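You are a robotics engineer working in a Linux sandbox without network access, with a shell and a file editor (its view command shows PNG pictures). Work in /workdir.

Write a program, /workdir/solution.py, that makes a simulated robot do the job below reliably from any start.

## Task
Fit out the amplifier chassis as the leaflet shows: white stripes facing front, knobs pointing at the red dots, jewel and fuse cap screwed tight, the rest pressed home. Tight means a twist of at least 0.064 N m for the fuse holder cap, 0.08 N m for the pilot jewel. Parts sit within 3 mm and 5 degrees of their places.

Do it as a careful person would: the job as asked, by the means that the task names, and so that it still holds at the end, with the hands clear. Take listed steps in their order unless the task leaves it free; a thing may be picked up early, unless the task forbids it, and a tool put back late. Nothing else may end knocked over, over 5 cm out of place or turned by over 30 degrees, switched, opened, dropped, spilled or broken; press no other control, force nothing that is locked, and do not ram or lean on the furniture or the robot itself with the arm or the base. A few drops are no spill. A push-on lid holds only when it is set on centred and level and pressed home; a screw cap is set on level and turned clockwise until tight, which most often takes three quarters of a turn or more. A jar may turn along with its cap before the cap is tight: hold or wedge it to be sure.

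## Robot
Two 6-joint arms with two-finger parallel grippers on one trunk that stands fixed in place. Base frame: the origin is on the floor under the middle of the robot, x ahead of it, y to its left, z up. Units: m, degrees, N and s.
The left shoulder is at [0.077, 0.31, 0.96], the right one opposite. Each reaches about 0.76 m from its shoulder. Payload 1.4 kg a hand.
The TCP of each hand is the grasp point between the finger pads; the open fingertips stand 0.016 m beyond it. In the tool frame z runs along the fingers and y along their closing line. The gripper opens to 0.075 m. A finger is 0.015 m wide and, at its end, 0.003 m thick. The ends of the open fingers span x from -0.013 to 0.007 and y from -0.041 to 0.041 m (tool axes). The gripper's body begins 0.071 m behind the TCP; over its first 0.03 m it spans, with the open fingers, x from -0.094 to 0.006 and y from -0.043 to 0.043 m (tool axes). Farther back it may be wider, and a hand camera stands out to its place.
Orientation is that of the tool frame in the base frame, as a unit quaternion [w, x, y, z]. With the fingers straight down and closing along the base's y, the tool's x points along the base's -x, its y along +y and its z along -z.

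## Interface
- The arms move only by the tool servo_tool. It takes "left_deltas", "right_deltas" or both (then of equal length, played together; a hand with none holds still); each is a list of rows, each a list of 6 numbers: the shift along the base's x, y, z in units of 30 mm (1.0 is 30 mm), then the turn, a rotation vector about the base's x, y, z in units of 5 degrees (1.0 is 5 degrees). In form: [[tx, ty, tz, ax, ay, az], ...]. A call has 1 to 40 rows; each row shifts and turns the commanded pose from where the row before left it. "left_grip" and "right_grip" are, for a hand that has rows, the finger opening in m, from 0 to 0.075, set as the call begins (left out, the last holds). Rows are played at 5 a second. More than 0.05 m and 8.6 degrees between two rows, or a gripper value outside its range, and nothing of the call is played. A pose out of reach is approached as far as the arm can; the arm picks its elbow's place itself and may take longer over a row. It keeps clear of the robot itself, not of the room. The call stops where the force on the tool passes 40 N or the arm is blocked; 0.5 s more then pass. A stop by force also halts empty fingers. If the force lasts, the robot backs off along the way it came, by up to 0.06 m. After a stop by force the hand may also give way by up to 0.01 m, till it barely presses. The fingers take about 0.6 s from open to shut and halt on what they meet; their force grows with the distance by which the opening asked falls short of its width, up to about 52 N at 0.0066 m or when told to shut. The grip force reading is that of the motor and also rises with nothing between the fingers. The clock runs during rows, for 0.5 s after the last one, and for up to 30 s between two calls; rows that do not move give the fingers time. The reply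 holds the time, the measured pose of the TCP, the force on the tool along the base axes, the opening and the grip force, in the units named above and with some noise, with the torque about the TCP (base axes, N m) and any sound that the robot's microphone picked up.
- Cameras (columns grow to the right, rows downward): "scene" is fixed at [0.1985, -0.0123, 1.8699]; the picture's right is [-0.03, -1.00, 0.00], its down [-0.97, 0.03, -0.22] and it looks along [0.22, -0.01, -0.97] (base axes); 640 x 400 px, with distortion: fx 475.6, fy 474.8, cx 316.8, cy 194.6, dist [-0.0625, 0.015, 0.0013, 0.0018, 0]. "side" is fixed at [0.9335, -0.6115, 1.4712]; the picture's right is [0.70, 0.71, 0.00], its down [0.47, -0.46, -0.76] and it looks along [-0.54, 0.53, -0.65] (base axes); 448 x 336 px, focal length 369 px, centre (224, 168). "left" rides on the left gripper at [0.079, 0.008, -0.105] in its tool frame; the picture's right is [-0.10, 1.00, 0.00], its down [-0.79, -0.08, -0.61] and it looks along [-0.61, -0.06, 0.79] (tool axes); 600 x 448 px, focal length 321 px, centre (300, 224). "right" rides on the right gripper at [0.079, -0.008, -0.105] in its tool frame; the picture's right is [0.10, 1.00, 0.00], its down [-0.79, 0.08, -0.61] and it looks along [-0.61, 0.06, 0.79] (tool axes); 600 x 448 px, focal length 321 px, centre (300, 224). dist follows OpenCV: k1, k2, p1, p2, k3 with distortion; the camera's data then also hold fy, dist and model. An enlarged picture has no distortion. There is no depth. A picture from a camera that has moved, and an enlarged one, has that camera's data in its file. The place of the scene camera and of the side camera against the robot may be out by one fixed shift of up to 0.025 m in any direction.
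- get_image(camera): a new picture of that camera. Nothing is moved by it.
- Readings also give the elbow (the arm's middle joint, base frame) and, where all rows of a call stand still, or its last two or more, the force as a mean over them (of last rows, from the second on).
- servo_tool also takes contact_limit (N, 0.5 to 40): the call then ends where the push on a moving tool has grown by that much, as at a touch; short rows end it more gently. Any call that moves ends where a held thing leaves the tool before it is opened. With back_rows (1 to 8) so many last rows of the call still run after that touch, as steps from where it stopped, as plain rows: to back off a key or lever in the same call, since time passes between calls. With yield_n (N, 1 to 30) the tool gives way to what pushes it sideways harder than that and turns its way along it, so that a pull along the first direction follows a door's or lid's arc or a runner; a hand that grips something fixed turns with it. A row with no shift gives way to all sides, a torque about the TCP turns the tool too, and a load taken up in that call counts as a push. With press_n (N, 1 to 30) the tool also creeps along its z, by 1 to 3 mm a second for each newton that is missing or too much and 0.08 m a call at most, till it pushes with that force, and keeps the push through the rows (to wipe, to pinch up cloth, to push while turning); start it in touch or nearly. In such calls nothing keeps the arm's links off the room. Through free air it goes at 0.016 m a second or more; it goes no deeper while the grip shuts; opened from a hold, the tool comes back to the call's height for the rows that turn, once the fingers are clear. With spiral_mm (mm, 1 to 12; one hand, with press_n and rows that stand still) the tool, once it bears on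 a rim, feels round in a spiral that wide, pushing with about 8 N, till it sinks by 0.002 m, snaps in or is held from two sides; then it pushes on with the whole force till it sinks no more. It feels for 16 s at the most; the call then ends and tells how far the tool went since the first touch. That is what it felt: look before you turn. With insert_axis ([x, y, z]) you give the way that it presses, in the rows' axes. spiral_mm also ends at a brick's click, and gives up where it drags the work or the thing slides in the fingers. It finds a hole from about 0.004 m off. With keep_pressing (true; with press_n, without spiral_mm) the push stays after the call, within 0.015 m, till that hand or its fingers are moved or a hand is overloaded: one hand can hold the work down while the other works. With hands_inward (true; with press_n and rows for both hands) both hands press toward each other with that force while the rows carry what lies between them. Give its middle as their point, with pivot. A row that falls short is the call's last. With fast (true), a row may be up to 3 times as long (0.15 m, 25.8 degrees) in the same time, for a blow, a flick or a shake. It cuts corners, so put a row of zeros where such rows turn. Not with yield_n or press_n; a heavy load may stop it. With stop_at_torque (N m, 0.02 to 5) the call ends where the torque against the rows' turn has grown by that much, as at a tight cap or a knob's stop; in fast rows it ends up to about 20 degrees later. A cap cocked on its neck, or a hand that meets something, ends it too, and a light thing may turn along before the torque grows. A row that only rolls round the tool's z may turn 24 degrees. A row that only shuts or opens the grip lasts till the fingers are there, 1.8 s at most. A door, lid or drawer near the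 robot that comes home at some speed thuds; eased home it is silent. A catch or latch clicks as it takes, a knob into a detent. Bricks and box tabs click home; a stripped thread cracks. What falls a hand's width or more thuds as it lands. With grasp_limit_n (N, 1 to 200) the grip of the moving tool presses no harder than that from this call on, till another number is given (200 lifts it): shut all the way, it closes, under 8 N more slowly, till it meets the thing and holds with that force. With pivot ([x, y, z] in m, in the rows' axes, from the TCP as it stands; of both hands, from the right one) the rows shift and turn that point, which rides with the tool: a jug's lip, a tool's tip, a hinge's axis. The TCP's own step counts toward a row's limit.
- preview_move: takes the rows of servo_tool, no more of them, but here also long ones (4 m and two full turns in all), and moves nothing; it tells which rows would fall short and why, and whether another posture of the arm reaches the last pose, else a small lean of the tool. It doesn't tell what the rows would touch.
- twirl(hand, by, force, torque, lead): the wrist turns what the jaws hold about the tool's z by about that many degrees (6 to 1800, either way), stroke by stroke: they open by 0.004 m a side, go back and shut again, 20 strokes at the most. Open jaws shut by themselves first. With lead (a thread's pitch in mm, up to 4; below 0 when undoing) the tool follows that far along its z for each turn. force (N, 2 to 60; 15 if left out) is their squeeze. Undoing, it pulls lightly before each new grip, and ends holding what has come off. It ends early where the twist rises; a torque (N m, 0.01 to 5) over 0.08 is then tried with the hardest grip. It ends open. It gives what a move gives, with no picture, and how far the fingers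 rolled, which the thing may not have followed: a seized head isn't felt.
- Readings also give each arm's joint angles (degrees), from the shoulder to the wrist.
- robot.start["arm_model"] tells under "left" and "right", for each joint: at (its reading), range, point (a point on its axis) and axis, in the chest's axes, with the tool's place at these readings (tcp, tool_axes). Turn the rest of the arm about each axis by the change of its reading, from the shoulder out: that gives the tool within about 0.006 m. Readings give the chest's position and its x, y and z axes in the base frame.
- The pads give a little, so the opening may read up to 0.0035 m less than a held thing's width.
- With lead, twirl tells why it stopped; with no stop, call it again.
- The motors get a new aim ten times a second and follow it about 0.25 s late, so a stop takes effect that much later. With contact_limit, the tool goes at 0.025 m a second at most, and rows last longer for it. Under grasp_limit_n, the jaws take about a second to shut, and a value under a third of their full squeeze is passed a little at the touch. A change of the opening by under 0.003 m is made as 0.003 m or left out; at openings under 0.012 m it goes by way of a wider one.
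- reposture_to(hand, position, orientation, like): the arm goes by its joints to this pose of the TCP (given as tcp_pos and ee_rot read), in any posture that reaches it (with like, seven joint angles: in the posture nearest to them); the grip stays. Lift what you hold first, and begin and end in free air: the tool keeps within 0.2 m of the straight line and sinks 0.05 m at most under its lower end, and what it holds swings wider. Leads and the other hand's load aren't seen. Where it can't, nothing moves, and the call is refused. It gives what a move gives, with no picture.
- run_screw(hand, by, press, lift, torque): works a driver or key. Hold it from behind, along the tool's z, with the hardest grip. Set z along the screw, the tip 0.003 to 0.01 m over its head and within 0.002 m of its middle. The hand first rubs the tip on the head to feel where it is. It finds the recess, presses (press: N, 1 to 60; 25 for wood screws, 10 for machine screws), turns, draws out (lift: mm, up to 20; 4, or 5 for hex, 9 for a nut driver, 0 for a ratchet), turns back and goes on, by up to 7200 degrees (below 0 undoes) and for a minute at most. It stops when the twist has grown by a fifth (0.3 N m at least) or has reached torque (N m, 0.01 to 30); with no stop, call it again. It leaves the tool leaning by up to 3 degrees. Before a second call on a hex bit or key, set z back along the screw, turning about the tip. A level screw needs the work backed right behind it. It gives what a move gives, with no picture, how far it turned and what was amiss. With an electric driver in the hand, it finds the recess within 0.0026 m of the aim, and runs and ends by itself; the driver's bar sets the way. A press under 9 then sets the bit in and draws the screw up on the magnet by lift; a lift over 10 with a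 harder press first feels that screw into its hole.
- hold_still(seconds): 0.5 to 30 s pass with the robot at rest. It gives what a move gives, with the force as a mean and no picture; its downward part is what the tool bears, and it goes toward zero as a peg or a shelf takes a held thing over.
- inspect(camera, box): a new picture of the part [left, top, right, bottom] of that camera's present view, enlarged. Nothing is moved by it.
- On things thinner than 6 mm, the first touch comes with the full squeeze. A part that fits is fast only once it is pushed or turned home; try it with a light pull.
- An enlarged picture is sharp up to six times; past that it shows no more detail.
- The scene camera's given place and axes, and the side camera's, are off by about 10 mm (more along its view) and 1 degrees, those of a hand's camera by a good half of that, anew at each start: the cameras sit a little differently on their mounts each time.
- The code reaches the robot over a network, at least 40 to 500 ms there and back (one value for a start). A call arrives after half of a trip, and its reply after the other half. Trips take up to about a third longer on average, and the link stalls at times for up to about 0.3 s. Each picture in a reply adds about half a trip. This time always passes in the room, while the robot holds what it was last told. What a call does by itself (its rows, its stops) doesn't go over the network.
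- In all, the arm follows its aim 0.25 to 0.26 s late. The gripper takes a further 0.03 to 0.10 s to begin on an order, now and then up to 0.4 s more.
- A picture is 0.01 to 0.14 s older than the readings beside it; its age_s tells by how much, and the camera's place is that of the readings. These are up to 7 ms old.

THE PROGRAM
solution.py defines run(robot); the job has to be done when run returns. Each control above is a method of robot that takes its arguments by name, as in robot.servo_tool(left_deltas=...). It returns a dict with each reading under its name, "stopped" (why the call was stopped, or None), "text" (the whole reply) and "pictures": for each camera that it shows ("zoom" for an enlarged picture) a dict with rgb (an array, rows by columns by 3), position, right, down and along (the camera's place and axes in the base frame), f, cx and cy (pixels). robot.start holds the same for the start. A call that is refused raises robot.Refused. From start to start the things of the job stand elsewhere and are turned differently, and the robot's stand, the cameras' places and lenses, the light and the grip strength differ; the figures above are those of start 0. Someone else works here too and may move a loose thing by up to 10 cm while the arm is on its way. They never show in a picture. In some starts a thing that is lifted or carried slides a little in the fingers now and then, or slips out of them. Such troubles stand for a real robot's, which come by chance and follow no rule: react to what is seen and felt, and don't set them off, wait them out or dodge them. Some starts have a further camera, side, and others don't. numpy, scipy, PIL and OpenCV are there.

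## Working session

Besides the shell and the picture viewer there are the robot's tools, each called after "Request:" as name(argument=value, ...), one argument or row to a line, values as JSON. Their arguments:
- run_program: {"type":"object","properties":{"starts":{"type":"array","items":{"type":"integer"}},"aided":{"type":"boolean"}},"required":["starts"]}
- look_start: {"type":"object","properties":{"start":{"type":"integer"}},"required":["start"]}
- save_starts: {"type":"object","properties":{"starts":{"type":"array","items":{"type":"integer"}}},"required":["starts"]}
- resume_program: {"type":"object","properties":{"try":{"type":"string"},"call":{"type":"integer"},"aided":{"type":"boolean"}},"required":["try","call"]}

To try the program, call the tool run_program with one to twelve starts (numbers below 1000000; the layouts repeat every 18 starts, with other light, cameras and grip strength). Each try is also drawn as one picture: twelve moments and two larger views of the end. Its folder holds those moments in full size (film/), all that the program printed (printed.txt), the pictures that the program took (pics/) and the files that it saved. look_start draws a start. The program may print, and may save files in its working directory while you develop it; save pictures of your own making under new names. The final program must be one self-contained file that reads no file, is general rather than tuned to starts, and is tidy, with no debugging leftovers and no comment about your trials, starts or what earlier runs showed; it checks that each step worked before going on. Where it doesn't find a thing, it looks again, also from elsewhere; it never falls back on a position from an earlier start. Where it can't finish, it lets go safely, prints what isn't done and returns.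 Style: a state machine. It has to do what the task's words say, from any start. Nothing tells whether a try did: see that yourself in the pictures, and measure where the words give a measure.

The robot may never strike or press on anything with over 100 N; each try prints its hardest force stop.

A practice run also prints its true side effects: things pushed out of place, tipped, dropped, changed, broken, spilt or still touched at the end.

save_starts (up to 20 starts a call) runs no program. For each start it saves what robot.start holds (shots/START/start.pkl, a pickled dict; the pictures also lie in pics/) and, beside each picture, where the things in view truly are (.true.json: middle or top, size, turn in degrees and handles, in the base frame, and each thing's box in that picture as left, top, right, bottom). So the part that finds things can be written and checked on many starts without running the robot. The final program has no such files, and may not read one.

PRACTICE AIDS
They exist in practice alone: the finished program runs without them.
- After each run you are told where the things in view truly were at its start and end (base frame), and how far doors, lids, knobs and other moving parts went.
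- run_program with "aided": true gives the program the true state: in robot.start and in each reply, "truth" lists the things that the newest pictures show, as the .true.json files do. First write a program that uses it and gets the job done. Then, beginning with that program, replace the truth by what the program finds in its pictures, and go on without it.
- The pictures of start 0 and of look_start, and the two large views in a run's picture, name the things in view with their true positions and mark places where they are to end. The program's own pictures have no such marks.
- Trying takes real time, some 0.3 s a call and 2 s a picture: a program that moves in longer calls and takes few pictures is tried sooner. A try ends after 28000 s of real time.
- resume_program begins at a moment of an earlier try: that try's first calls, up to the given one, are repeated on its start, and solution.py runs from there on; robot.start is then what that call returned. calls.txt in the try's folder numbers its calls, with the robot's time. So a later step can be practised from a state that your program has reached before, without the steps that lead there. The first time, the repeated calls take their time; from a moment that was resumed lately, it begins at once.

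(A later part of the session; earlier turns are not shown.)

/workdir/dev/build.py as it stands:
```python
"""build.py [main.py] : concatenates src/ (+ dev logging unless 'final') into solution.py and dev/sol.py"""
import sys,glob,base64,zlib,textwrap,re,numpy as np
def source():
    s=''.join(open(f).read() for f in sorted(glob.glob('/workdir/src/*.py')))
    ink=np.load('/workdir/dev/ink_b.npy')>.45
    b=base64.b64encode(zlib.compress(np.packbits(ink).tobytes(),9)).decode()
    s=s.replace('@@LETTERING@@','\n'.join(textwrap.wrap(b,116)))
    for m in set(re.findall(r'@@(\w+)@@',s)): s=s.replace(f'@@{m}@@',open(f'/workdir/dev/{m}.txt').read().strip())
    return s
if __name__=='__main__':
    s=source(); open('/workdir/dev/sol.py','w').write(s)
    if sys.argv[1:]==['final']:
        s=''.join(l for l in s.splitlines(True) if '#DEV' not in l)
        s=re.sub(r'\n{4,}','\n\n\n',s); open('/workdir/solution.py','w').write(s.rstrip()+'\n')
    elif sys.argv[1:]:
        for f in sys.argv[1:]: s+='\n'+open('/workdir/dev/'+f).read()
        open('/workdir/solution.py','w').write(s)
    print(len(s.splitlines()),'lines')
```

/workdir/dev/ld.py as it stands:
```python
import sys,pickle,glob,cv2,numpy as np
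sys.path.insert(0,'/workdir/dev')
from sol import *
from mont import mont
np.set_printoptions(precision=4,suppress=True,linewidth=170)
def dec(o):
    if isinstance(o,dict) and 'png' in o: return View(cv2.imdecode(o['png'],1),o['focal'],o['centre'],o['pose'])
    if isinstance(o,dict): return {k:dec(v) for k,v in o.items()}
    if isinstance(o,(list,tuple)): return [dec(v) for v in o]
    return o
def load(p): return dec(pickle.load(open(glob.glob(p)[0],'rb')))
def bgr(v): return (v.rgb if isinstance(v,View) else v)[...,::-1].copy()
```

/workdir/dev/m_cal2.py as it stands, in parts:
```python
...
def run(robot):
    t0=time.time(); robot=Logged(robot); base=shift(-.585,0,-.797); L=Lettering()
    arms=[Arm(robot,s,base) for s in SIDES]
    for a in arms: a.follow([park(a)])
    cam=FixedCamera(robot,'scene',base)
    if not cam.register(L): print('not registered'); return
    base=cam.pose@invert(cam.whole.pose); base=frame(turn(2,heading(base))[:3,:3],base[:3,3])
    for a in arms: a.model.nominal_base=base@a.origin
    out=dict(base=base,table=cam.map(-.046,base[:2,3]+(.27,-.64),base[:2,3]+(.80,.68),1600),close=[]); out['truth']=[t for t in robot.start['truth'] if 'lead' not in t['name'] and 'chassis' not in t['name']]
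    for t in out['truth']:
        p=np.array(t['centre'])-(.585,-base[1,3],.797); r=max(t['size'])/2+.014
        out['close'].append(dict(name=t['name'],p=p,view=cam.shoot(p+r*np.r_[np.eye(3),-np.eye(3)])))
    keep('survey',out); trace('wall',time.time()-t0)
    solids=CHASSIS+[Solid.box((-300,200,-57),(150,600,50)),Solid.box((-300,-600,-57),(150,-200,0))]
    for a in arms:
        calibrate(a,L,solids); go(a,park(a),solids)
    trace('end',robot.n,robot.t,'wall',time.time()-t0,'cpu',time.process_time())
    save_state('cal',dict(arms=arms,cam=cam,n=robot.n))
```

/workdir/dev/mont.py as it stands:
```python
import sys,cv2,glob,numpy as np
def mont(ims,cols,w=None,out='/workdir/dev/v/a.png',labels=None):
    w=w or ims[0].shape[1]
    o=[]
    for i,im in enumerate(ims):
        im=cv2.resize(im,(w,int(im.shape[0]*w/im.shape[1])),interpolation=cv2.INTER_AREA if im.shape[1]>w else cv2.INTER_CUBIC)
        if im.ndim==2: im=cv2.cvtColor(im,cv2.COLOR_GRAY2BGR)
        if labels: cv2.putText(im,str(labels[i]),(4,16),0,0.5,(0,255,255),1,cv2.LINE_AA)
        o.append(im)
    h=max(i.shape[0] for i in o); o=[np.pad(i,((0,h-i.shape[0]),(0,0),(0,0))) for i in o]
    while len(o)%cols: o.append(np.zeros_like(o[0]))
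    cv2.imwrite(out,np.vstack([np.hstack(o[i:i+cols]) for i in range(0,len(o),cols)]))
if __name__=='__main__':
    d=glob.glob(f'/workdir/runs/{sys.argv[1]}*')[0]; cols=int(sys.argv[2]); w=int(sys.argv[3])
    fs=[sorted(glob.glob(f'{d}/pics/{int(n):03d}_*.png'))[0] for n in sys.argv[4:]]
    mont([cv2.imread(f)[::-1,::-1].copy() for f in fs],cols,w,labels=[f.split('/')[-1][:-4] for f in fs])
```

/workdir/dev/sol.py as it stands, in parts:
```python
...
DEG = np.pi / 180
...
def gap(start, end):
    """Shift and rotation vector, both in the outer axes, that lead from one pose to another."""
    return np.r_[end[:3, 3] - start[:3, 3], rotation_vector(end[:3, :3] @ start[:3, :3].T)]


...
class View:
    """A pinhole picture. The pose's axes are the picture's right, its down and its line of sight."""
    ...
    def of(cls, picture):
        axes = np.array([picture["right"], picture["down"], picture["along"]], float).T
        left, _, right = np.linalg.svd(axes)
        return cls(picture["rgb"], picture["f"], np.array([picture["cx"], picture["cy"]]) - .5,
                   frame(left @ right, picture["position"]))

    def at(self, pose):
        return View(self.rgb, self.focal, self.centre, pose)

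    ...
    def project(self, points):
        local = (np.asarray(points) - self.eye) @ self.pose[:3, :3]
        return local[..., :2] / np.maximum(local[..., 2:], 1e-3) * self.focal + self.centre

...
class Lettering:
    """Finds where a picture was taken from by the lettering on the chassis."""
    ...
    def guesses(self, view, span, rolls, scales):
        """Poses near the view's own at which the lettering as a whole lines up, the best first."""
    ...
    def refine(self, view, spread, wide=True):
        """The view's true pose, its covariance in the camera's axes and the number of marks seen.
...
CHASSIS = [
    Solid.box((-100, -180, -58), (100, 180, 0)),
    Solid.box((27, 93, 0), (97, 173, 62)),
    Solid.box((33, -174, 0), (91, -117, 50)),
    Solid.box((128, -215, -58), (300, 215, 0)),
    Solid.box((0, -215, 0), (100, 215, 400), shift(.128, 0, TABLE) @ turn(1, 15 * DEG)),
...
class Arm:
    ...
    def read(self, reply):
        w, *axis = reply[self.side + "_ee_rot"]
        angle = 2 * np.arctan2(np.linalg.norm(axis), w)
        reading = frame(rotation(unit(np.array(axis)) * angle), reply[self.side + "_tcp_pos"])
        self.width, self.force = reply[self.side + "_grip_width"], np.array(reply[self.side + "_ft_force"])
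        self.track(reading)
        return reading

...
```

Request:
run_program(
  starts=[19,20,21,22,23,24,25,26,27],
  aided=true,
)

```text
start 19: the program ran to its end; ended at 90 s after 81 calls; force stops 0; side effects: none; picture: runs/023_start19/film.png
truly, at the start (base frame, m): mains fuse middle [0.463, -0.245, 0.761], turned -90.0 degrees; rectifier tube middle [0.611, 0.492, 0.759], turned -83.0 degrees; power tube middle [0.687, 0.291, 0.755], turned 169.0 degrees; power tube middle [0.503, 0.26, 0.791], turned -90.0 degrees; preamp tube middle [0.336, 0.335, 0.75], turned -102.0 degrees; preamp tube middle [0.486, 0.441, 0.75], turned 138.0 degrees; preamp tube middle [0.442, 0.44, 0.75], turned 171.0 degrees; tube shield middle [0.685, -0.276, 0.754], turned -159.0 degrees; tube shield middle [0.615, -0.224, 0.769], turned 2.0 degrees; tube shield middle [0.582, -0.418, 0.754], turned 9.0 degrees; can capacitor middle [0.503, 0.35, 0.786], turned -90.0 degrees; fuse holder cap middle [0.422, -0.263, 0.766], turned -90.0 degrees; pilot jewel middle [0.406, -0.334, 0.767], turned 64.0 degrees; pointer knob middle [0.525, -0.245, 0.765], turned -90.0 degrees; pointer knob middle [0.525, -0.305, 0.765], turned -90.0 degrees; pointer knob middle [0.525, -0.365, 0.765], turned -90.0 degrees
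truly, at the end (base frame, m): rectifier tube middle [0.611, 0.492, 0.759], turned -83.0 degrees; power tube middle [0.687, 0.291, 0.755], turned 169.0 degrees; power tube middle [0.503, 0.26, 0.791], turned -90.0 degrees; preamp tube middle [0.336, 0.335, 0.75], turned -102.0 degrees; preamp tube middle [0.486, 0.441, 0.75], turned 138.0 degrees; preamp tube middle [0.442, 0.44, 0.75], turned 171.0 degrees; tube shield middle [0.685, -0.276, 0.754], turned -159.0 degrees; tube shield middle [0.615, -0.224, 0.769], turned 2.0 degrees; tube shield middle [0.582, -0.418, 0.754], turned 9.0 degrees; can capacitor middle [0.503, 0.35, 0.786], turned -90.0 degrees; fuse holder cap middle [0.422, -0.263, 0.766], turned -90.0 degrees; pilot jewel middle [0.406, -0.334, 0.767], turned 64.0 degrees; pointer knob middle [0.525, -0.245, 0.765], turned -90.0 degrees; pointer knob middle [0.525, -0.305, 0.765], turned -90.0 degrees; pointer knob middle [0.525, -0.365, 0.765], turned -90.0 degrees

start 20: the program ran to its end; ended at 120 s after 76 calls; force stops 0; side effects: none; picture: runs/023_start20/film.png
truly, at the start (base frame, m): rectifier tube middle [0.561, 0.368, 0.794], turned 51.0 degrees; power tube middle [0.672, 0.161, 0.755], turned -107.0 degrees; power tube middle [0.503, 0.21, 0.791], turned -90.0 degrees; preamp tube middle [0.427, 0.388, 0.75], turned 134.0 degrees; preamp tube middle [0.488, 0.373, 0.75], turned -176.0 degrees; preamp tube middle [0.638, 0.373, 0.75], turned 11.0 degrees; tube shield middle [0.685, -0.347, 0.753], turned -1.0 degrees; tube shield middle [0.629, -0.366, 0.765], turned -38.0 degrees; tube shield middle [0.542, -0.525, 0.754], turned 45.0 degrees; can capacitor middle [0.503, 0.3, 0.786], turned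 -90.0 degrees; pilot bulb middle [0.453, -0.376, 0.76], turned -94.0 degrees; fuse holder cap middle [0.397, -0.312, 0.766], turned -94.0 degrees; pilot jewel middle [0.389, -0.412, 0.767], turned 118.0 degrees; pointer knob middle [0.521, -0.3, 0.765], turned -94.0 degrees; pointer knob middle [0.517, -0.36, 0.765], turned -94.0 degrees; pointer knob middle [0.513, -0.42, 0.765], turned -94.0 degrees
truly, at the end (base frame, m): rectifier tube middle [0.561, 0.368, 0.794], turned 51.0 degrees; power tube middle [0.672, 0.161, 0.755], turned -107.0 degrees; power tube middle [0.503, 0.21, 0.791], turned -90.0 degrees; preamp tube middle [0.427, 0.388, 0.75], turned 134.0 degrees; preamp tube middle [0.488, 0.373, 0.75], turned -176.0 degrees; preamp tube middle [0.638, 0.373, 0.75], turned 11.0 degrees; tube shield middle [0.685, -0.347, 0.753], turned -1.0 degrees; tube shield middle [0.629, -0.366, 0.765], turned -38.0 degrees; tube shield middle [0.542, -0.525, 0.754], turned 45.0 degrees; can capacitor middle [0.503, 0.3, 0.786], turned -90.0 degrees; pilot bulb middle [0.453, -0.376, 0.76], turned -94.0 degrees; fuse holder cap middle [0.397, -0.312, 0.766], turned -94.0 degrees; pilot jewel middle [0.389, -0.412, 0.767], turned 118.0 degrees; pointer knob middle [0.521, -0.3, 0.765], turned -94.0 degrees; pointer knob middle [0.517, -0.36, 0.765], turned -94.0 degrees; pointer knob middle [0.513, -0.42, 0.765], turned -94.0 degrees

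start 21: the program crashed; ended at 69 s after 66 calls; force stops 0; side effects: none; picture: runs/023_start21/film.png
truly, at the start (base frame, m): mains fuse middle [0.463, -0.095, 0.761], turned -90.0 degrees; rectifier tube middle [0.512, 0.578, 0.758], turned 173.0 degrees; power tube middle [0.694, 0.427, 0.755], turned -90.0 degrees; power tube middle [0.503, 0.41, 0.791], turned -90.0 degrees; preamp tube middle [0.336, 0.547, 0.75], turned -123.0 degrees; preamp tube middle [0.413, 0.455, 0.779], turned -90.0 degrees; preamp tube middle [0.339, 0.383, 0.75], turned -90.0 degrees; tube shield middle [0.62, -0.046, 0.753], turned 93.0 degrees; tube shield middle [0.605, -0.133, 0.769], turned 90.0 degrees; tube shield middle [0.635, -0.215, 0.769], turned -59.0 degrees; can capacitor middle [0.503, 0.5, 0.786], turned -90.0 degrees; pilot bulb middle [0.463, -0.175, 0.76], turned -90.0 degrees; fuse holder cap middle [0.387, -0.115, 0.766], turned -67.0 degrees; pilot jewel middle [0.405, -0.185, 0.767], turned -107.0 degrees; pointer knob middle [0.525, -0.095, 0.765], turned -90.0 degrees; pointer knob middle [0.525, -0.155, 0.765], turned -90.0 degrees
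truly, at the end (base frame, m): mains fuse middle [0.463, -0.095, 0.761], turned -90.0 degrees; rectifier tube middle [0.512, 0.578, 0.758], turned 173.0 degrees; power tube middle [0.694, 0.427, 0.755], turned -90.0 degrees; power tube middle [0.503, 0.41, 0.791], turned -90.0 degrees; preamp tube middle [0.336, 0.547, 0.75], turned -123.0 degrees; preamp tube middle [0.413, 0.455, 0.779], turned -90.0 degrees; preamp tube middle [0.339, 0.383, 0.75], turned -90.0 degrees; tube shield middle [0.62, -0.046, 0.753], turned 93.0 degrees; tube shield middle [0.605, -0.133, 0.769], turned 90.0 degrees; tube shield middle [0.635, -0.215, 0.769], turned -59.0 degrees; can capacitor middle [0.503, 0.5, 0.786], turned -90.0 degrees; pilot bulb middle [0.463, -0.175, 0.76], turned -90.0 degrees; fuse holder cap middle [0.387, -0.115, 0.766], turned -67.0 degrees; pilot jewel middle [0.405, -0.185, 0.767], turned -107.0 degrees; pointer knob middle [0.525, -0.095, 0.765], turned -90.0 degrees; pointer knob middle [0.525, -0.155, 0.765], turned -90.0 degrees
Traceback (most recent call last):
  File "solution.py", line 898, in run
    calibrate(a,L,solids); go(a,park(a),solids)
    ~~~~~~~~~^^^^^^^^^^^^
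  File "solution.py", line 870, in calibrate
    if not f: raise Trouble('first')
              ^^^^^^^^^^^^^^^^^^^^^^
<run_path>.Trouble: first

start 22: the program crashed; ended at 61 s after 65 calls; force stops 0; side effects: none; picture: runs/023_start22/film.png
truly, at the start (base frame, m): mains fuse middle [0.463, -0.195, 0.761], turned -90.0 degrees; rectifier tube middle [0.583, 0.4, 0.801], turned -90.0 degrees; power tube middle [0.68, 0.327, 0.755], turned 169.0 degrees; power tube middle [0.503, 0.31, 0.791], turned -90.0 degrees; preamp tube middle [0.356, 0.486, 0.75], turned 130.0 degrees; preamp tube middle [0.412, 0.468, 0.75], turned 61.0 degrees; preamp tube middle [0.643, 0.446, 0.75], turned -1.0 degrees; tube shield middle [0.677, -0.228, 0.754], turned 63.0 degrees; tube shield middle [0.596, -0.167, 0.769], turned -131.0 degrees; tube shield middle [0.346, -0.366, 0.754], turned -178.0 degrees; can capacitor middle [0.503, 0.4, 0.786], turned -90.0 degrees; pilot bulb middle [0.463, -0.275, 0.76], turned -90.0 degrees; fuse holder cap middle [0.403, -0.215, 0.766], turned -90.0 degrees; pilot jewel middle [0.403, -0.3, 0.772], turned -90.0 degrees; pointer knob middle [0.525, -0.195, 0.765], turned -90.0 degrees; pointer knob middle [0.525, -0.255, 0.765], turned -90.0 degrees
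truly, at the end (base frame, m): rectifier tube middle [0.583, 0.4, 0.801], turned -90.0 degrees; power tube middle [0.68, 0.327, 0.755], turned 169.0 degrees; power tube middle [0.503, 0.31, 0.791], turned -90.0 degrees; preamp tube middle [0.356, 0.486, 0.75], turned 130.0 degrees; preamp tube middle [0.412, 0.468, 0.75], turned 61.0 degrees; preamp tube middle [0.643, 0.446, 0.75], turned -1.0 degrees; tube shield middle [0.677, -0.228, 0.754], turned 63.0 degrees; tube shield middle [0.596, -0.167, 0.769], turned -131.0 degrees; tube shield middle [0.346, -0.366, 0.754], turned -178.0 degrees; can capacitor middle [0.503, 0.4, 0.786], turned -90.0 degrees; pilot bulb middle [0.463, -0.275, 0.76], turned -90.0 degrees; fuse holder cap middle [0.403, -0.215, 0.766], turned -90.0 degrees; pilot jewel middle [0.403, -0.3, 0.772], turned -90.0 degrees; pointer knob middle [0.525, -0.195, 0.765], turned -90.0 degrees; pointer knob middle [0.525, -0.255, 0.765], turned -90.0 degrees; pointer knob middle [0.525, -0.315, 0.765], turned -90.0 degrees
Traceback (most recent call last):
  File "solution.py", line 898, in run
    calibrate(a,L,solids); go(a,park(a),solids)
    ~~~~~~~~~^^^^^^^^^^^^
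  File "solution.py", line 870, in calibrate
    if not f: raise Trouble('first')
              ^^^^^^^^^^^^^^^^^^^^^^
<run_path>.Trouble: first

start 23: the program ran to its end; ended at 89 s after 83 calls; force stops 0; side effects: none; picture: runs/023_start23/film.png
truly, at the start (base frame, m): mains fuse middle [0.463, -0.195, 0.761], turned -90.0 degrees; rectifier tube middle [0.583, 0.4, 0.801], turned -90.0 degrees; power tube middle [0.583, 0.31, 0.791], turned -90.0 degrees; power tube middle [0.503, 0.31, 0.791], turned -90.0 degrees; preamp tube middle [0.575, 0.479, 0.75], turned 130.0 degrees; preamp tube middle [0.332, 0.346, 0.75], turned -91.0 degrees; preamp tube middle [0.447, 0.478, 0.75], turned 139.0 degrees; tube shield middle [0.652, -0.201, 0.762], turned 74.0 degrees; tube shield middle [0.585, -0.228, 0.77], turned -68.0 degrees; tube shield middle [0.601, -0.384, 0.754], turned 1.0 degrees; can capacitor middle [0.503, 0.4, 0.786], turned -90.0 degrees; pilot bulb middle [0.463, -0.275, 0.76], turned -90.0 degrees; fuse holder cap middle [0.422, -0.205, 0.766], turned 18.0 degrees; pilot jewel middle [0.403, -0.3, 0.772], turned -90.0 degrees; pointer knob middle [0.525, -0.195, 0.765], turned -90.0 degrees; pointer knob middle [0.513, -0.262, 0.765], turned 127.0 degrees
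truly, at the end (base frame, m): rectifier tube middle [0.583, 0.4, 0.801], turned -90.0 degrees; power tube middle [0.583, 0.31, 0.791], turned -90.0 degrees; power tube middle [0.503, 0.31, 0.791], turned -90.0 degrees; preamp tube middle [0.575, 0.479, 0.75], turned 130.0 degrees; preamp tube middle [0.332, 0.346, 0.75], turned -91.0 degrees; preamp tube middle [0.447, 0.478, 0.75], turned 139.0 degrees; tube shield middle [0.652, -0.201, 0.762], turned 74.0 degrees; tube shield middle [0.585, -0.228, 0.77], turned -68.0 degrees; tube shield middle [0.601, -0.384, 0.754], turned 1.0 degrees; can capacitor middle [0.503, 0.4, 0.786], turned -90.0 degrees; pilot bulb middle [0.463, -0.275, 0.76], turned -90.0 degrees; fuse holder cap middle [0.422, -0.205, 0.766], turned 18.0 degrees; pilot jewel middle [0.403, -0.3, 0.772], turned -90.0 degrees; pointer knob middle [0.525, -0.195, 0.765], turned -90.0 degrees; pointer knob middle [0.513, -0.262, 0.765], turned 127.0 degrees; pointer knob middle [0.525, -0.315, 0.765], turned -90.0 degrees

start 24: the program crashed; ended at 60 s after 67 calls; force stops 0; side effects: none; picture: runs/023_start24/film.png
truly, at the start (base frame, m): mains fuse middle [0.463, -0.145, 0.761], turned -90.0 degrees; rectifier tube middle [0.585, 0.529, 0.758], turned 179.0 degrees; power tube middle [0.682, 0.386, 0.755], turned 87.0 degrees; power tube middle [0.489, 0.357, 0.791], turned -91.0 degrees; preamp tube middle [0.398, 0.511, 0.75], turned -4.0 degrees; preamp tube middle [0.482, 0.516, 0.75], turned 147.0 degrees; preamp tube middle [0.32, 0.346, 0.75], turned 162.0 degrees; tube shield middle [0.636, -0.146, 0.766], turned -1.0 degrees; tube shield middle [0.585, -0.219, 0.77], turned -141.0 degrees; tube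 shield middle [0.499, -0.32, 0.754], turned 178.0 degrees; can capacitor middle [0.491, 0.447, 0.786], turned -91.0 degrees; pilot bulb middle [0.463, -0.225, 0.76], turned -90.0 degrees; fuse holder cap middle [0.403, -0.165, 0.766], turned -90.0 degrees; pilot jewel middle [0.403, -0.25, 0.772], turned -90.0 degrees; pointer knob middle [0.529, -0.158, 0.765], turned -31.0 degrees; pointer knob middle [0.525, -0.205, 0.765], turned -90.0 degrees
truly, at the end (base frame, m): mains fuse middle [0.463, -0.145, 0.761], turned -90.0 degrees; rectifier tube middle [0.585, 0.529, 0.758], turned 179.0 degrees; power tube middle [0.682, 0.386, 0.755], turned 87.0 degrees; power tube middle [0.489, 0.357, 0.791], turned -91.0 degrees; preamp tube middle [0.398, 0.511, 0.75], turned -4.0 degrees; preamp tube middle [0.482, 0.516, 0.75], turned 147.0 degrees; preamp tube middle [0.32, 0.346, 0.75], turned 162.0 degrees; tube shield middle [0.636, -0.146, 0.766], turned -1.0 degrees; tube shield middle [0.585, -0.219, 0.77], turned -141.0 degrees; tube shield middle [0.499, -0.32, 0.754], turned 178.0 degrees; can capacitor middle [0.491, 0.447, 0.786], turned -91.0 degrees; pilot bulb middle [0.463, -0.225, 0.76], turned -90.0 degrees; fuse holder cap middle [0.403, -0.165, 0.766], turned -90.0 degrees; pilot jewel middle [0.403, -0.25, 0.772], turned -90.0 degrees; pointer knob middle [0.529, -0.158, 0.765], turned -31.0 degrees; pointer knob middle [0.525, -0.205, 0.765], turned -90.0 degrees
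Traceback (most recent call last):
  File "solution.py", line 898, in run
    calibrate(a,L,solids); go(a,park(a),solids)
    ~~~~~~~~~^^^^^^^^^^^^
  File "solution.py", line 870, in calibrate
    if not f: raise Trouble('first')
              ^^^^^^^^^^^^^^^^^^^^^^
<run_path>.Trouble: first

start 25: the program crashed; ended at 60 s after 63 calls; force stops 0; side effects: none; picture: runs/023_start25/film.png
truly, at the start (base frame, m): mains fuse middle [0.446, -0.205, 0.761], turned -88.0 degrees; rectifier tube middle [0.547, 0.485, 0.758], turned 176.0 degrees; power tube middle [0.674, 0.332, 0.755], turned 146.0 degrees; power tube middle [0.486, 0.305, 0.791], turned -88.0 degrees; preamp tube middle [0.4, 0.483, 0.75], turned 27.0 degrees; preamp tube middle [0.395, 0.347, 0.779], turned -88.0 degrees; preamp tube middle [0.397, 0.287, 0.779], turned -88.0 degrees; tube shield middle [0.668, -0.202, 0.753], turned 171.0 degrees; tube shield middle [0.626, -0.176, 0.763], turned 63.0 degrees; tube shield middle [0.557, -0.452, 0.754], turned -57.0 degrees; can capacitor middle [0.483, 0.395, 0.786], turned -88.0 degrees; pilot bulb middle [0.45, -0.285, 0.76], turned -88.0 degrees; fuse holder cap middle [0.398, -0.213, 0.766], turned 160.0 degrees; pilot jewel middle [0.391, -0.312, 0.772], turned -88.0 degrees; pointer knob middle [0.509, -0.202, 0.765], turned -88.0 degrees; pointer knob middle [0.496, -0.249, 0.765], turned 60.0 degrees
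truly, at the end (base frame, m): mains fuse middle [0.446, -0.205, 0.761], turned -88.0 degrees; rectifier tube middle [0.547, 0.485, 0.758], turned 176.0 degrees; power tube middle [0.674, 0.332, 0.755], turned 146.0 degrees; power tube middle [0.486, 0.305, 0.791], turned -88.0 degrees; preamp tube middle [0.4, 0.483, 0.75], turned 27.0 degrees; preamp tube middle [0.395, 0.347, 0.779], turned -88.0 degrees; preamp tube middle [0.397, 0.287, 0.779], turned -88.0 degrees; tube shield middle [0.668, -0.202, 0.753], turned 171.0 degrees; tube shield middle [0.626, -0.176, 0.763], turned 63.0 degrees; tube shield middle [0.557, -0.452, 0.754], turned -57.0 degrees; can capacitor middle [0.483, 0.395, 0.786], turned -88.0 degrees; pilot bulb middle [0.45, -0.285, 0.76], turned -88.0 degrees; fuse holder cap middle [0.398, -0.213, 0.766], turned 160.0 degrees; pilot jewel middle [0.391, -0.312, 0.772], turned -88.0 degrees; pointer knob middle [0.509, -0.202, 0.765], turned -88.0 degrees; pointer knob middle [0.496, -0.249, 0.765], turned 60.0 degrees
Traceback (most recent call last):
  File "solution.py", line 898, in run
    calibrate(a,L,solids); go(a,park(a),solids)
    ~~~~~~~~~^^^^^^^^^^^^
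  File "solution.py", line 870, in calibrate
    if not f: raise Trouble('first')
              ^^^^^^^^^^^^^^^^^^^^^^
<run_path>.Trouble: first

start 26: the program crashed; ended at 58 s after 59 calls; force stops 0; side effects: none; picture: runs/023_start26/film.png
truly, at the start (base frame, m): mains fuse middle [0.463, -0.192, 0.761], turned -90.0 degrees; rectifier tube middle [0.583, 0.4, 0.801], turned -90.0 degrees; power tube middle [0.669, 0.333, 0.755], turned -36.0 degrees; power tube middle [0.503, 0.31, 0.791], turned -90.0 degrees; preamp tube middle [0.591, 0.485, 0.75], turned 127.0 degrees; preamp tube middle [0.373, 0.465, 0.75], turned 104.0 degrees; preamp tube middle [0.538, 0.488, 0.75], turned -162.0 degrees; tube shield middle [0.62, -0.206, 0.769], turned 129.0 degrees; tube shield middle [0.675, -0.247, 0.754], turned 23.0 degrees; tube shield middle [0.515, -0.412, 0.754], turned 60.0 degrees; can capacitor middle [0.503, 0.4, 0.786], turned -90.0 degrees; pilot bulb middle [0.462, -0.272, 0.76], turned -90.0 degrees; fuse holder cap middle [0.402, -0.212, 0.766], turned -90.0 degrees; pilot jewel middle [0.402, -0.297, 0.772], turned -90.0 degrees; pointer knob middle [0.525, -0.193, 0.765], turned -90.0 degrees; pointer knob middle [0.525, -0.253, 0.765], turned -90.0 degrees
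truly, at the end (base frame, m): rectifier tube middle [0.583, 0.4, 0.801], turned -90.0 degrees; power tube middle [0.669, 0.333, 0.755], turned -36.0 degrees; power tube middle [0.503, 0.31, 0.791], turned -90.0 degrees; preamp tube middle [0.591, 0.485, 0.75], turned 127.0 degrees; preamp tube middle [0.373, 0.465, 0.75], turned 104.0 degrees; preamp tube middle [0.538, 0.488, 0.75], turned -162.0 degrees; tube shield middle [0.62, -0.206, 0.769], turned 129.0 degrees; tube shield middle [0.675, -0.247, 0.754], turned 23.0 degrees; tube shield middle [0.515, -0.412, 0.754], turned 60.0 degrees; can capacitor middle [0.503, 0.4, 0.786], turned -90.0 degrees; pilot bulb middle [0.462, -0.272, 0.76], turned -90.0 degrees; fuse holder cap middle [0.402, -0.212, 0.766], turned -90.0 degrees; pilot jewel middle [0.402, -0.297, 0.772], turned -90.0 degrees; pointer knob middle [0.525, -0.193, 0.765], turned -90.0 degrees; pointer knob middle [0.525, -0.253, 0.765], turned -90.0 degrees; pointer knob middle [0.524, -0.313, 0.765], turned -90.0 degrees
Traceback (most recent call last):
  File "solution.py", line 898, in run
    calibrate(a,L,solids); go(a,park(a),solids)
    ~~~~~~~~~^^^^^^^^^^^^
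  File "solution.py", line 870, in calibrate
    if not f: raise Trouble('first')
              ^^^^^^^^^^^^^^^^^^^^^^
<run_path>.Trouble: first

start 27: the program ran to its end; ended at 119 s after 82 calls; force stops 0; side effects: none; picture: runs/023_start27/film.png
truly, at the start (base frame, m): mains fuse middle [0.463, -0.245, 0.761], turned -90.0 degrees; rectifier tube middle [0.531, 0.471, 0.758], turned 164.0 degrees; power tube middle [0.656, 0.306, 0.756], turned 114.0 degrees; power tube middle [0.503, 0.26, 0.791], turned -90.0 degrees; preamp tube middle [0.543, 0.408, 0.75], turned 88.0 degrees; preamp tube middle [0.377, 0.435, 0.75], turned 26.0 degrees; preamp tube middle [0.586, 0.43, 0.75], turned 94.0 degrees; tube shield middle [0.673, -0.212, 0.754], turned -174.0 degrees; tube shield middle [0.67, -0.302, 0.754], turned -115.0 degrees; tube shield middle [0.368, -0.431, 0.754], turned -56.0 degrees; can capacitor middle [0.503, 0.35, 0.786], turned -90.0 degrees; fuse holder cap middle [0.42, -0.248, 0.766], turned 5.0 degrees; pilot jewel middle [0.427, -0.333, 0.767], turned -45.0 degrees; pointer knob middle [0.525, -0.245, 0.765], turned -90.0 degrees; pointer knob middle [0.525, -0.305, 0.765], turned -90.0 degrees; pointer knob middle [0.525, -0.365, 0.765], turned -90.0 degrees
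truly, at the end (base frame, m): rectifier tube middle [0.531, 0.471, 0.758], turned 164.0 degrees; power tube middle [0.656, 0.306, 0.756], turned 114.0 degrees; power tube middle [0.503, 0.26, 0.791], turned -90.0 degrees; preamp tube middle [0.543, 0.408, 0.75], turned 88.0 degrees; preamp tube middle [0.377, 0.435, 0.75], turned 26.0 degrees; preamp tube middle [0.586, 0.43, 0.75], turned 94.0 degrees; tube shield middle [0.673, -0.212, 0.754], turned -174.0 degrees; tube shield middle [0.67, -0.302, 0.754], turned -115.0 degrees; tube shield middle [0.368, -0.431, 0.754], turned -56.0 degrees; can capacitor middle [0.503, 0.35, 0.786], turned -90.0 degrees; fuse holder cap middle [0.42, -0.248, 0.766], turned 5.0 degrees; pilot jewel middle [0.427, -0.333, 0.767], turned -45.0 degrees; pointer knob middle [0.525, -0.245, 0.765], turned -90.0 degrees; pointer knob middle [0.525, -0.305, 0.765], turned -90.0 degrees; pointer knob middle [0.525, -0.365, 0.765], turned -90.0 degrees
```

```bash
cd /workdir; cat /tmp/top.txt | cut -c1-100 | head -18; grep -H "wall" runs/023*/trace.txt
```

```text
top - 07:42:35 up  2:40,  0 users,  load average: 1.45, 0.37, 0.13
Tasks: 117 total, 2 running, 115 sleep, 0 d-sleep, 0 stopped, 0 zombie
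%Cpu(s):  0.0 us,  2.4 sy,  0.0 ni, 95.2 id,  0.0 wa,  0.0 hi,  0.0 si,  2.4 st 
MiB Mem :   3984.7 total,   2715.2 free,   1036.5 used,    455.3 buff/cache     
MiB Swap:      0.0 total,      0.0 free,      0.0 used.   2948.2 avail Mem 

  PID USER      PR  NI    VIRT    RES    SHR S  %CPU  %MEM     TIME+ COMMAND
 3427 agent     20   0  528728 142296  62108 S   4.9   3.5   0:04.61 python3.13
 3480 agent     20   0    8488   5552   3288 R   4.9   0.1   0:00.01 top
    1 root      10 -10   77916  23200   9928 S   0.0   0.6   0:26.78 process_a+
    2 root      20   0       0      0      0 S   0.0   0.0   0:00.00 kthreadd
    3 root      20   0       0      0      0 S   0.0   0.0   0:00.00 pool_work+
    4 root       0 -20       0      0      0 I   0.0   0.0   0:00.00 kworker/R+
    5 root       0 -20       0      0      0 I   0.0   0.0   0:00.00 kworker/R+
    6 root       0 -20       0      0      0 I   0.0   0.0   0:00.00 kworker/R+
    7 root       0 -20       0      0      0 I   0.0   0.0   0:00.00 kworker/R+
    8 root       0 -20       0      0      0 I   0.0   0.0   0:00.00 kworker/R+
   10 root       0 -20       0      0      0 I   0.0   0.0   0:00.00 kworker/0+
runs/023_start19/trace.txt:wall 42.2979040145874
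runs/023_start19/trace.txt:end 81 90.3 wall 125.4478669166565 cpu 8.012288319
runs/023_start20/trace.txt:wall 45.623868227005005
runs/023_start20/trace.txt:end 76 119.5 wall 141.5450737476349 cpu 7.892345552
runs/023_start21/trace.txt:wall 44.15365672111511
runs/023_start22/trace.txt:wall 39.98983979225159
runs/023_start23/trace.txt:wall 41.40311932563782
runs/023_start23/trace.txt:end 83 88.5 wall 123.46459412574768 cpu 8.369716308
runs/023_start24/trace.txt:wall 50.02131414413452
runs/023_start25/trace.txt:wall 46.53266406059265
runs/023_start26/trace.txt:wall 43.298717975616455
runs/023_start27/trace.txt:wall 60.75767731666565
runs/023_start27/trace.txt:end 82 118.5 wall 147.55494952201843 cpu 8.267474892
```

```bash
cd /workdir/dev; for k in 21 22 24 25 26; do grep -H first ../runs/023_start$k/trace.txt | cut -c9-; done; python3 - <<'E'
from ld import *
ims=[];L=[]
for k in (21,22,24,25,26):
    f=sorted(glob.glob(f'/workdir/runs/023_start{k}/pics/*zoom*.png'))[-1]; ims.append(cv2.imread(f)[::-1,::-1].copy()); L.append(f[-30:])
mont(ims,3,500,labels=L)
E
```

```text
023_start21/trace.txt:left cands 1248 first [-12.3134  44.4673  37.7669  70.2143  -8.2225  -6.891 ] 0.2611841495870417 60.428300708951596
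023_start21/trace.txt:right cands 426 first [ 59.5032  51.1731  45.7952  40.1551 -25.8689 -75.1618] 0.2565008171802916 58.064433599625275
023_start22/trace.txt:left cands 1016 first [-26.715   45.5491  33.239   71.6981  -0.7885  25.2003] 0.2552925387613979 57.17551612742421
023_start22/trace.txt:right cands 599 first [ 41.7463  40.3266  46.2276  47.598   -0.5979 -26.9392] 0.2593824717887362 45.872826606380386
023_start24/trace.txt:left cands 883 first [-13.7909  41.4623  42.9867  61.0696  -3.7366  -5.3817] 0.2605999039420889 50.22389711570141
023_start24/trace.txt:right cands 270 first [38.8652 49.5682 36.9666 38.6916  2.966   3.8268] 0.26656897230216503 33.72502248859646
023_start25/trace.txt:left cands 675 first [-29.907   40.701   47.4161  53.291   -0.1239  72.6529] 0.2648277039394979 60.22601543383959
023_start25/trace.txt:right cands 460 first [ 34.3896  53.6254  27.2711  53.2671   2.675  -32.3185] 0.2593824717887361 45.76002377660277
023_start26/trace.txt:left cands 1069 first [-25.0707  52.0377  27.6848  77.0752   1.0729 -13.1387] 0.2585292732471277 55.817914010980786
023_start26/trace.txt:right cands 630 first [ 41.4455  40.8618  49.7634  43.5223  -0.5766 -26.9741] 0.259382471788736 45.857220016517886
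```

View /workdir/dev/v/a.png

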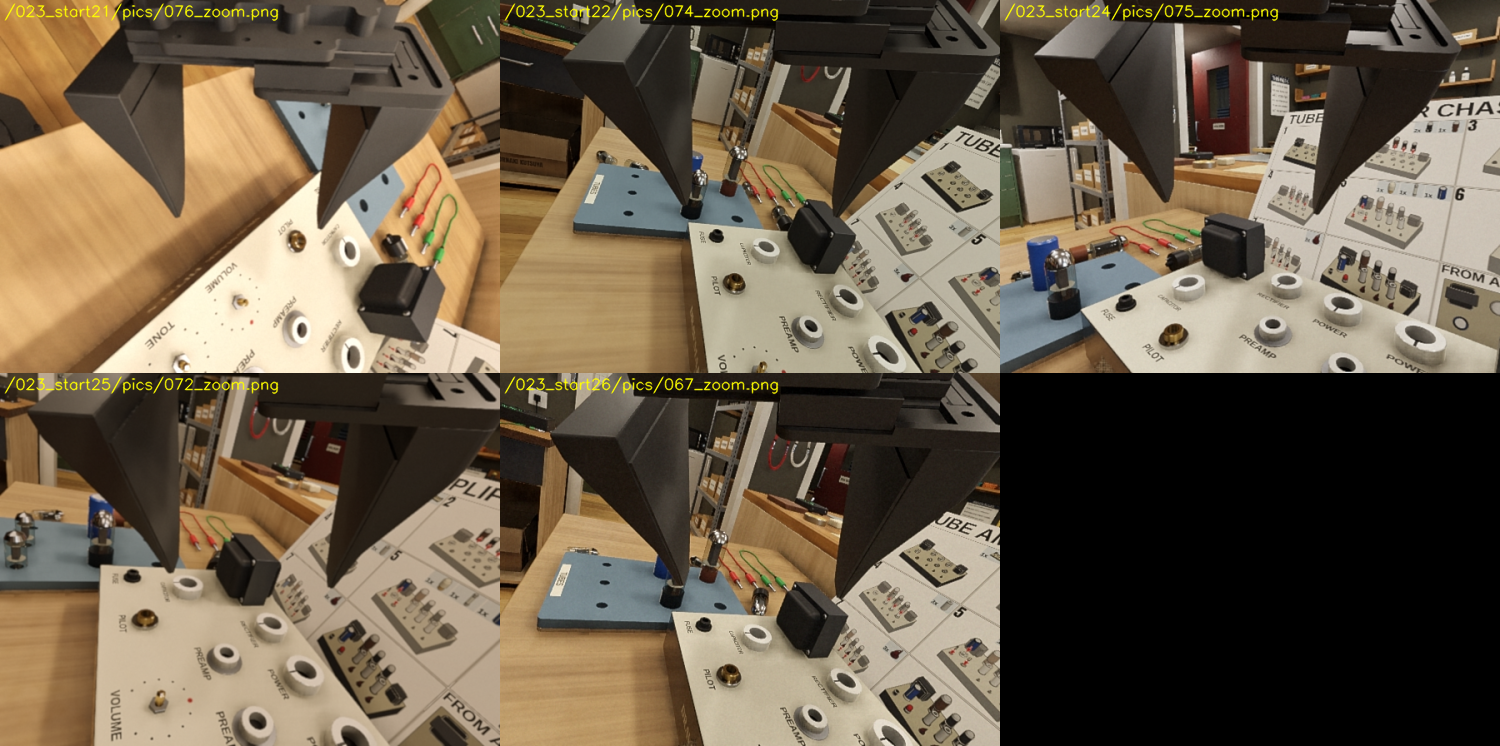

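```bash
cd /workdir/dev; cat > t1.py <<'E'
from ld import *
import json
L=Lettering()
for k in (21,22,24,25,26):
    f=sorted(glob.glob(f'/workdir/runs/023_start{k}/pics/*zoom*.png'))[-1]; j=json.load(open(f[:-4]+'.json')); j['rgb']=cv2.imread(f)[...,::-1].copy()
    s=load(f'/workdir/runs/023_start{k}/survey.pkl'); v=View.of(j); v=v.at(s['base']@v.pose)
    print(k,v.project((-.03,0,0)),v.size,end=' ')
    n=0
    for p in L.guesses(v,.3,np.arange(-8,9,4)*DEG,[.92,1,1.08])[:10]:
        r=L.refine(v.at(p),(.03,.1)); n+=1
        if r: print('guess',n,'marks',r[2],v.at(r[0]).project((-.03,0,0)),gap(v.pose,r[0])*[1e3,1e3,1e3,57,57,57],end=''); break
    print()
E
python3 t1.py; grep -A1 -h "^7 " ../runs/023_start{19,20,23,27}/trace.txt | grep -v "^7\|--" | cut -c1-130
```

```text
21 [311.3101  93.85  ] [600 448] 
22 [303.0665  67.6911] [600 448] guess 10 marks 12 [252.3457  19.7775] [-20.8928  20.4342  12.1888  -0.0328  -0.0082   4.975 ]
24 [295.5325  71.2806] [600 448] 
25 [307.1923  69.7991] [600 448] 
26 [303.3146  66.5757] [600 448] 
[-32.87 -18.4  -10.45  -0.13  -0.49  -0.69  -0.16   0.29  -0.27  -2.87   1.49  -3.16   0.71   0.6   -6.28   0.03  -0.02  -0.32   0
[-34.   -21.8   -9.97  -0.04  -0.89  -0.49  -0.11   0.35  -0.14  -2.72   1.38   0.39  -4.45  -1.5   -4.39   0.11  -0.59  -0.08  -0
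[-33.9  -17.13  21.46   0.14  -0.55   0.15   0.03  -0.21   0.22   1.52  -0.39  -0.75  -1.     2.77   2.22   0.26  -0.34  -0.24   0
[-35.41  43.23  22.21  -0.08  -1.06   0.29   0.07   0.05   0.41   0.74   0.02  -2.1   -4.96  -2.91 -11.85  -0.4   -0.31  -0.    -0
[-19.35 -19.37  -1.46   0.02  -0.63   0.11   0.03  -0.18   0.1    0.82  -0.33   0.55   2.11  -0.19   3.72  -0.21  -0.63  -0.6   -0
[-15.72 -20.29  -1.38   0.03  -0.81   0.23   0.05   0.07   0.22   1.4   -1.08   0.85   0.59  -0.49  17.26  -0.4    0.06   0.06  -0
[  4.9   25.23 -20.04   0.09  -0.98  -0.16  -0.04  -0.13   0.69   0.83   1.9   -1.21   4.83  -6.73   6.91  -0.05   0.26  -0.26  -0
[ -1.37  24.4  -20.15  -0.07  -0.83   0.16   0.04   0.11  -0.16  -0.64   0.08   2.24  -3.32   0.19  -1.02   0.54  -0.31   0.19  -0
```

```bash
cd /workdir/dev; python3 - <<'E'
from ld import *
ims=[]
for k in range(19,28):
    v=load(f'/workdir/runs/023_start{k}/survey.pkl')['table']; im=np.pad(bgr(v),((200,200),(400,400),(0,0)))
    for y0,y1 in ((.53,.17),(-.15,-.51)):
        a=v.project((.16,y0,-.046)).astype(int)+(400,200); ims.append(im[a[1]:a[1]+740,a[0]:a[0]+576])
mont(ims,6,320,labels=[k for k in range(19,28) for _ in 'ab'])
E
```

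```text
(no output)
```

View /workdir/dev/v/a.png

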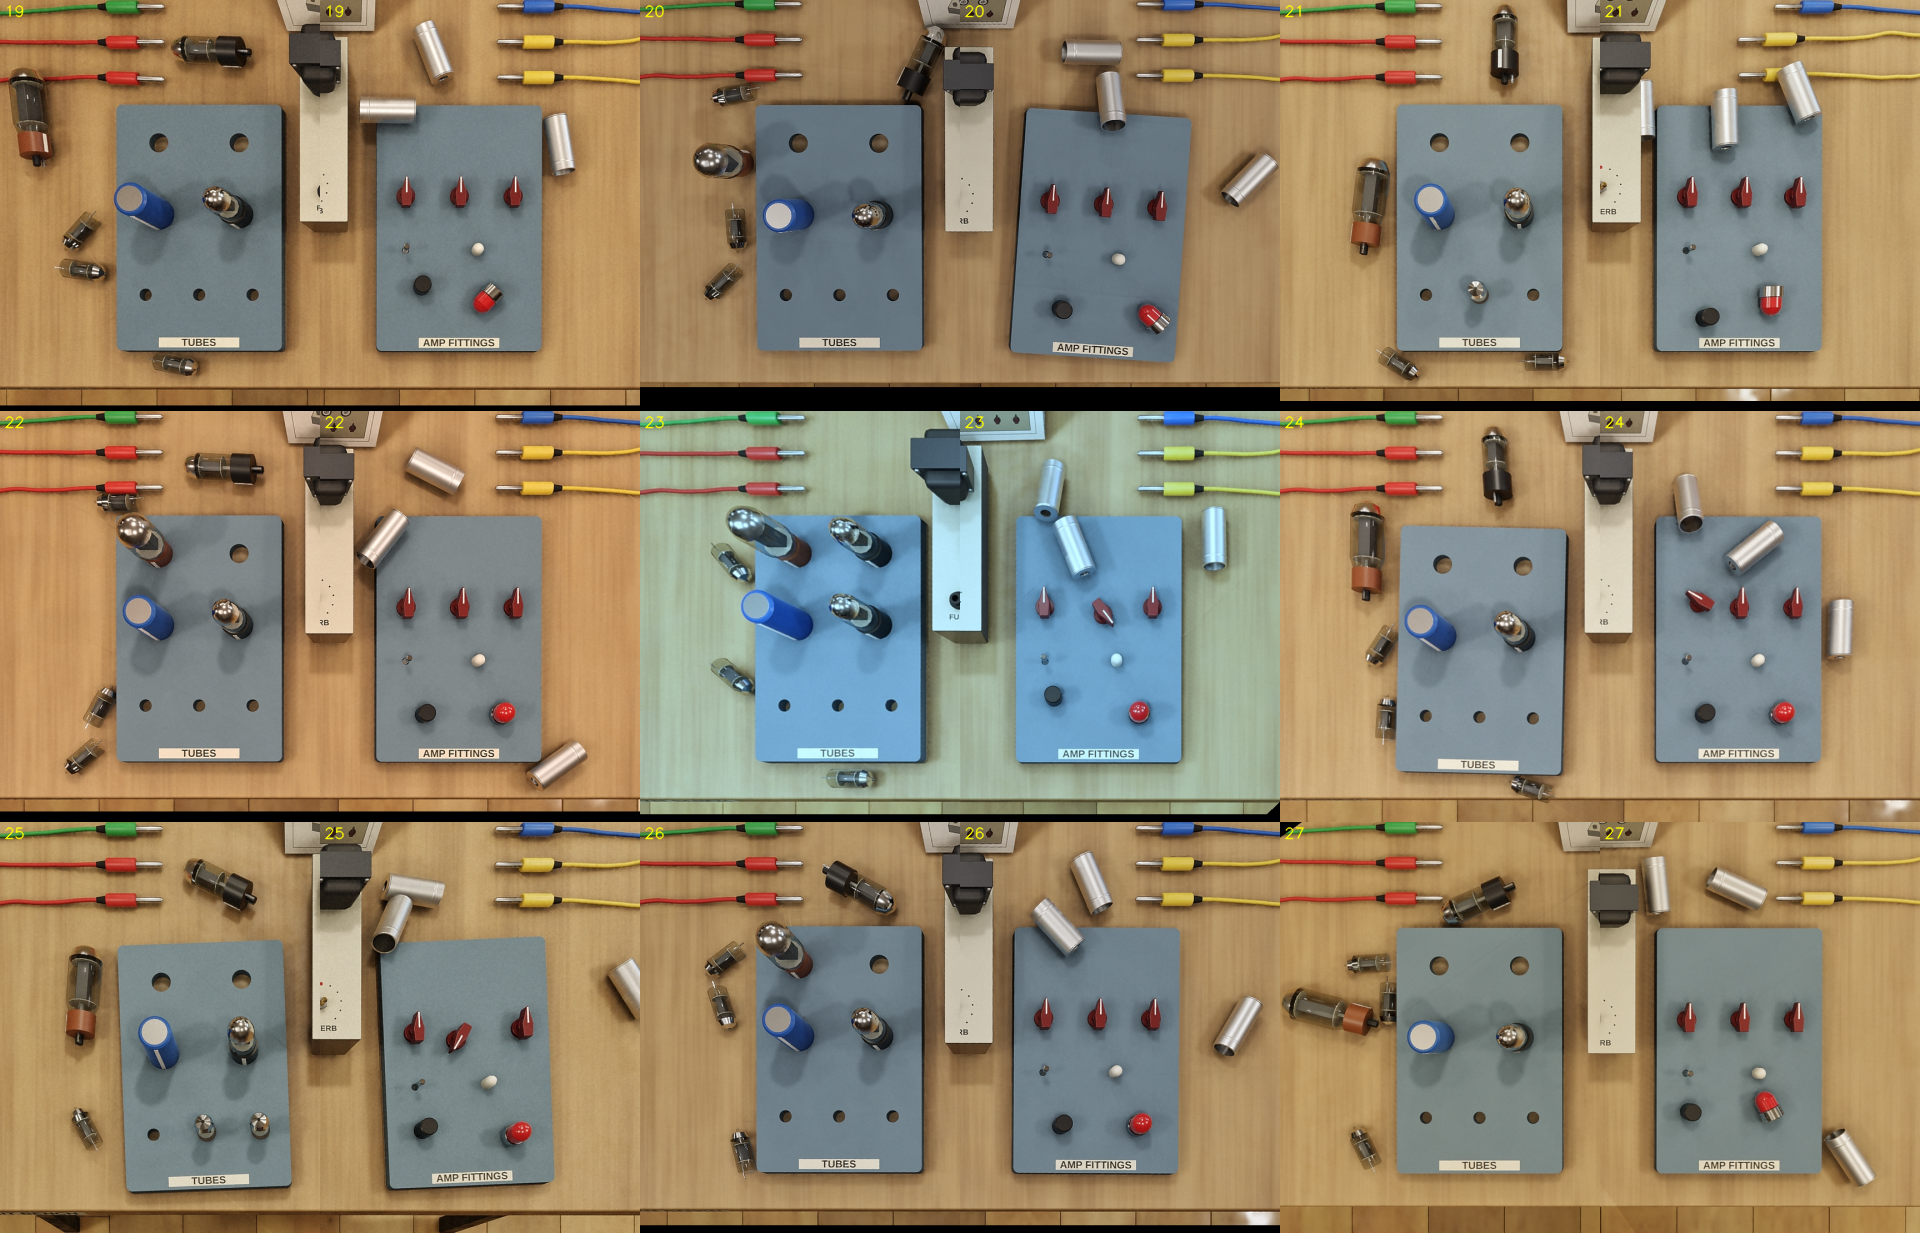

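```bash
cd /workdir/dev; python3 - <<'E'
s=open('m_cal2.py').read()
s=s[:s.index("    solids=CHASSIS+")]
open('m_cal3.py','w').write(s)
E
cd ..; python3 dev/build.py log.py m_cal3.py
```

```text
895 lines
```

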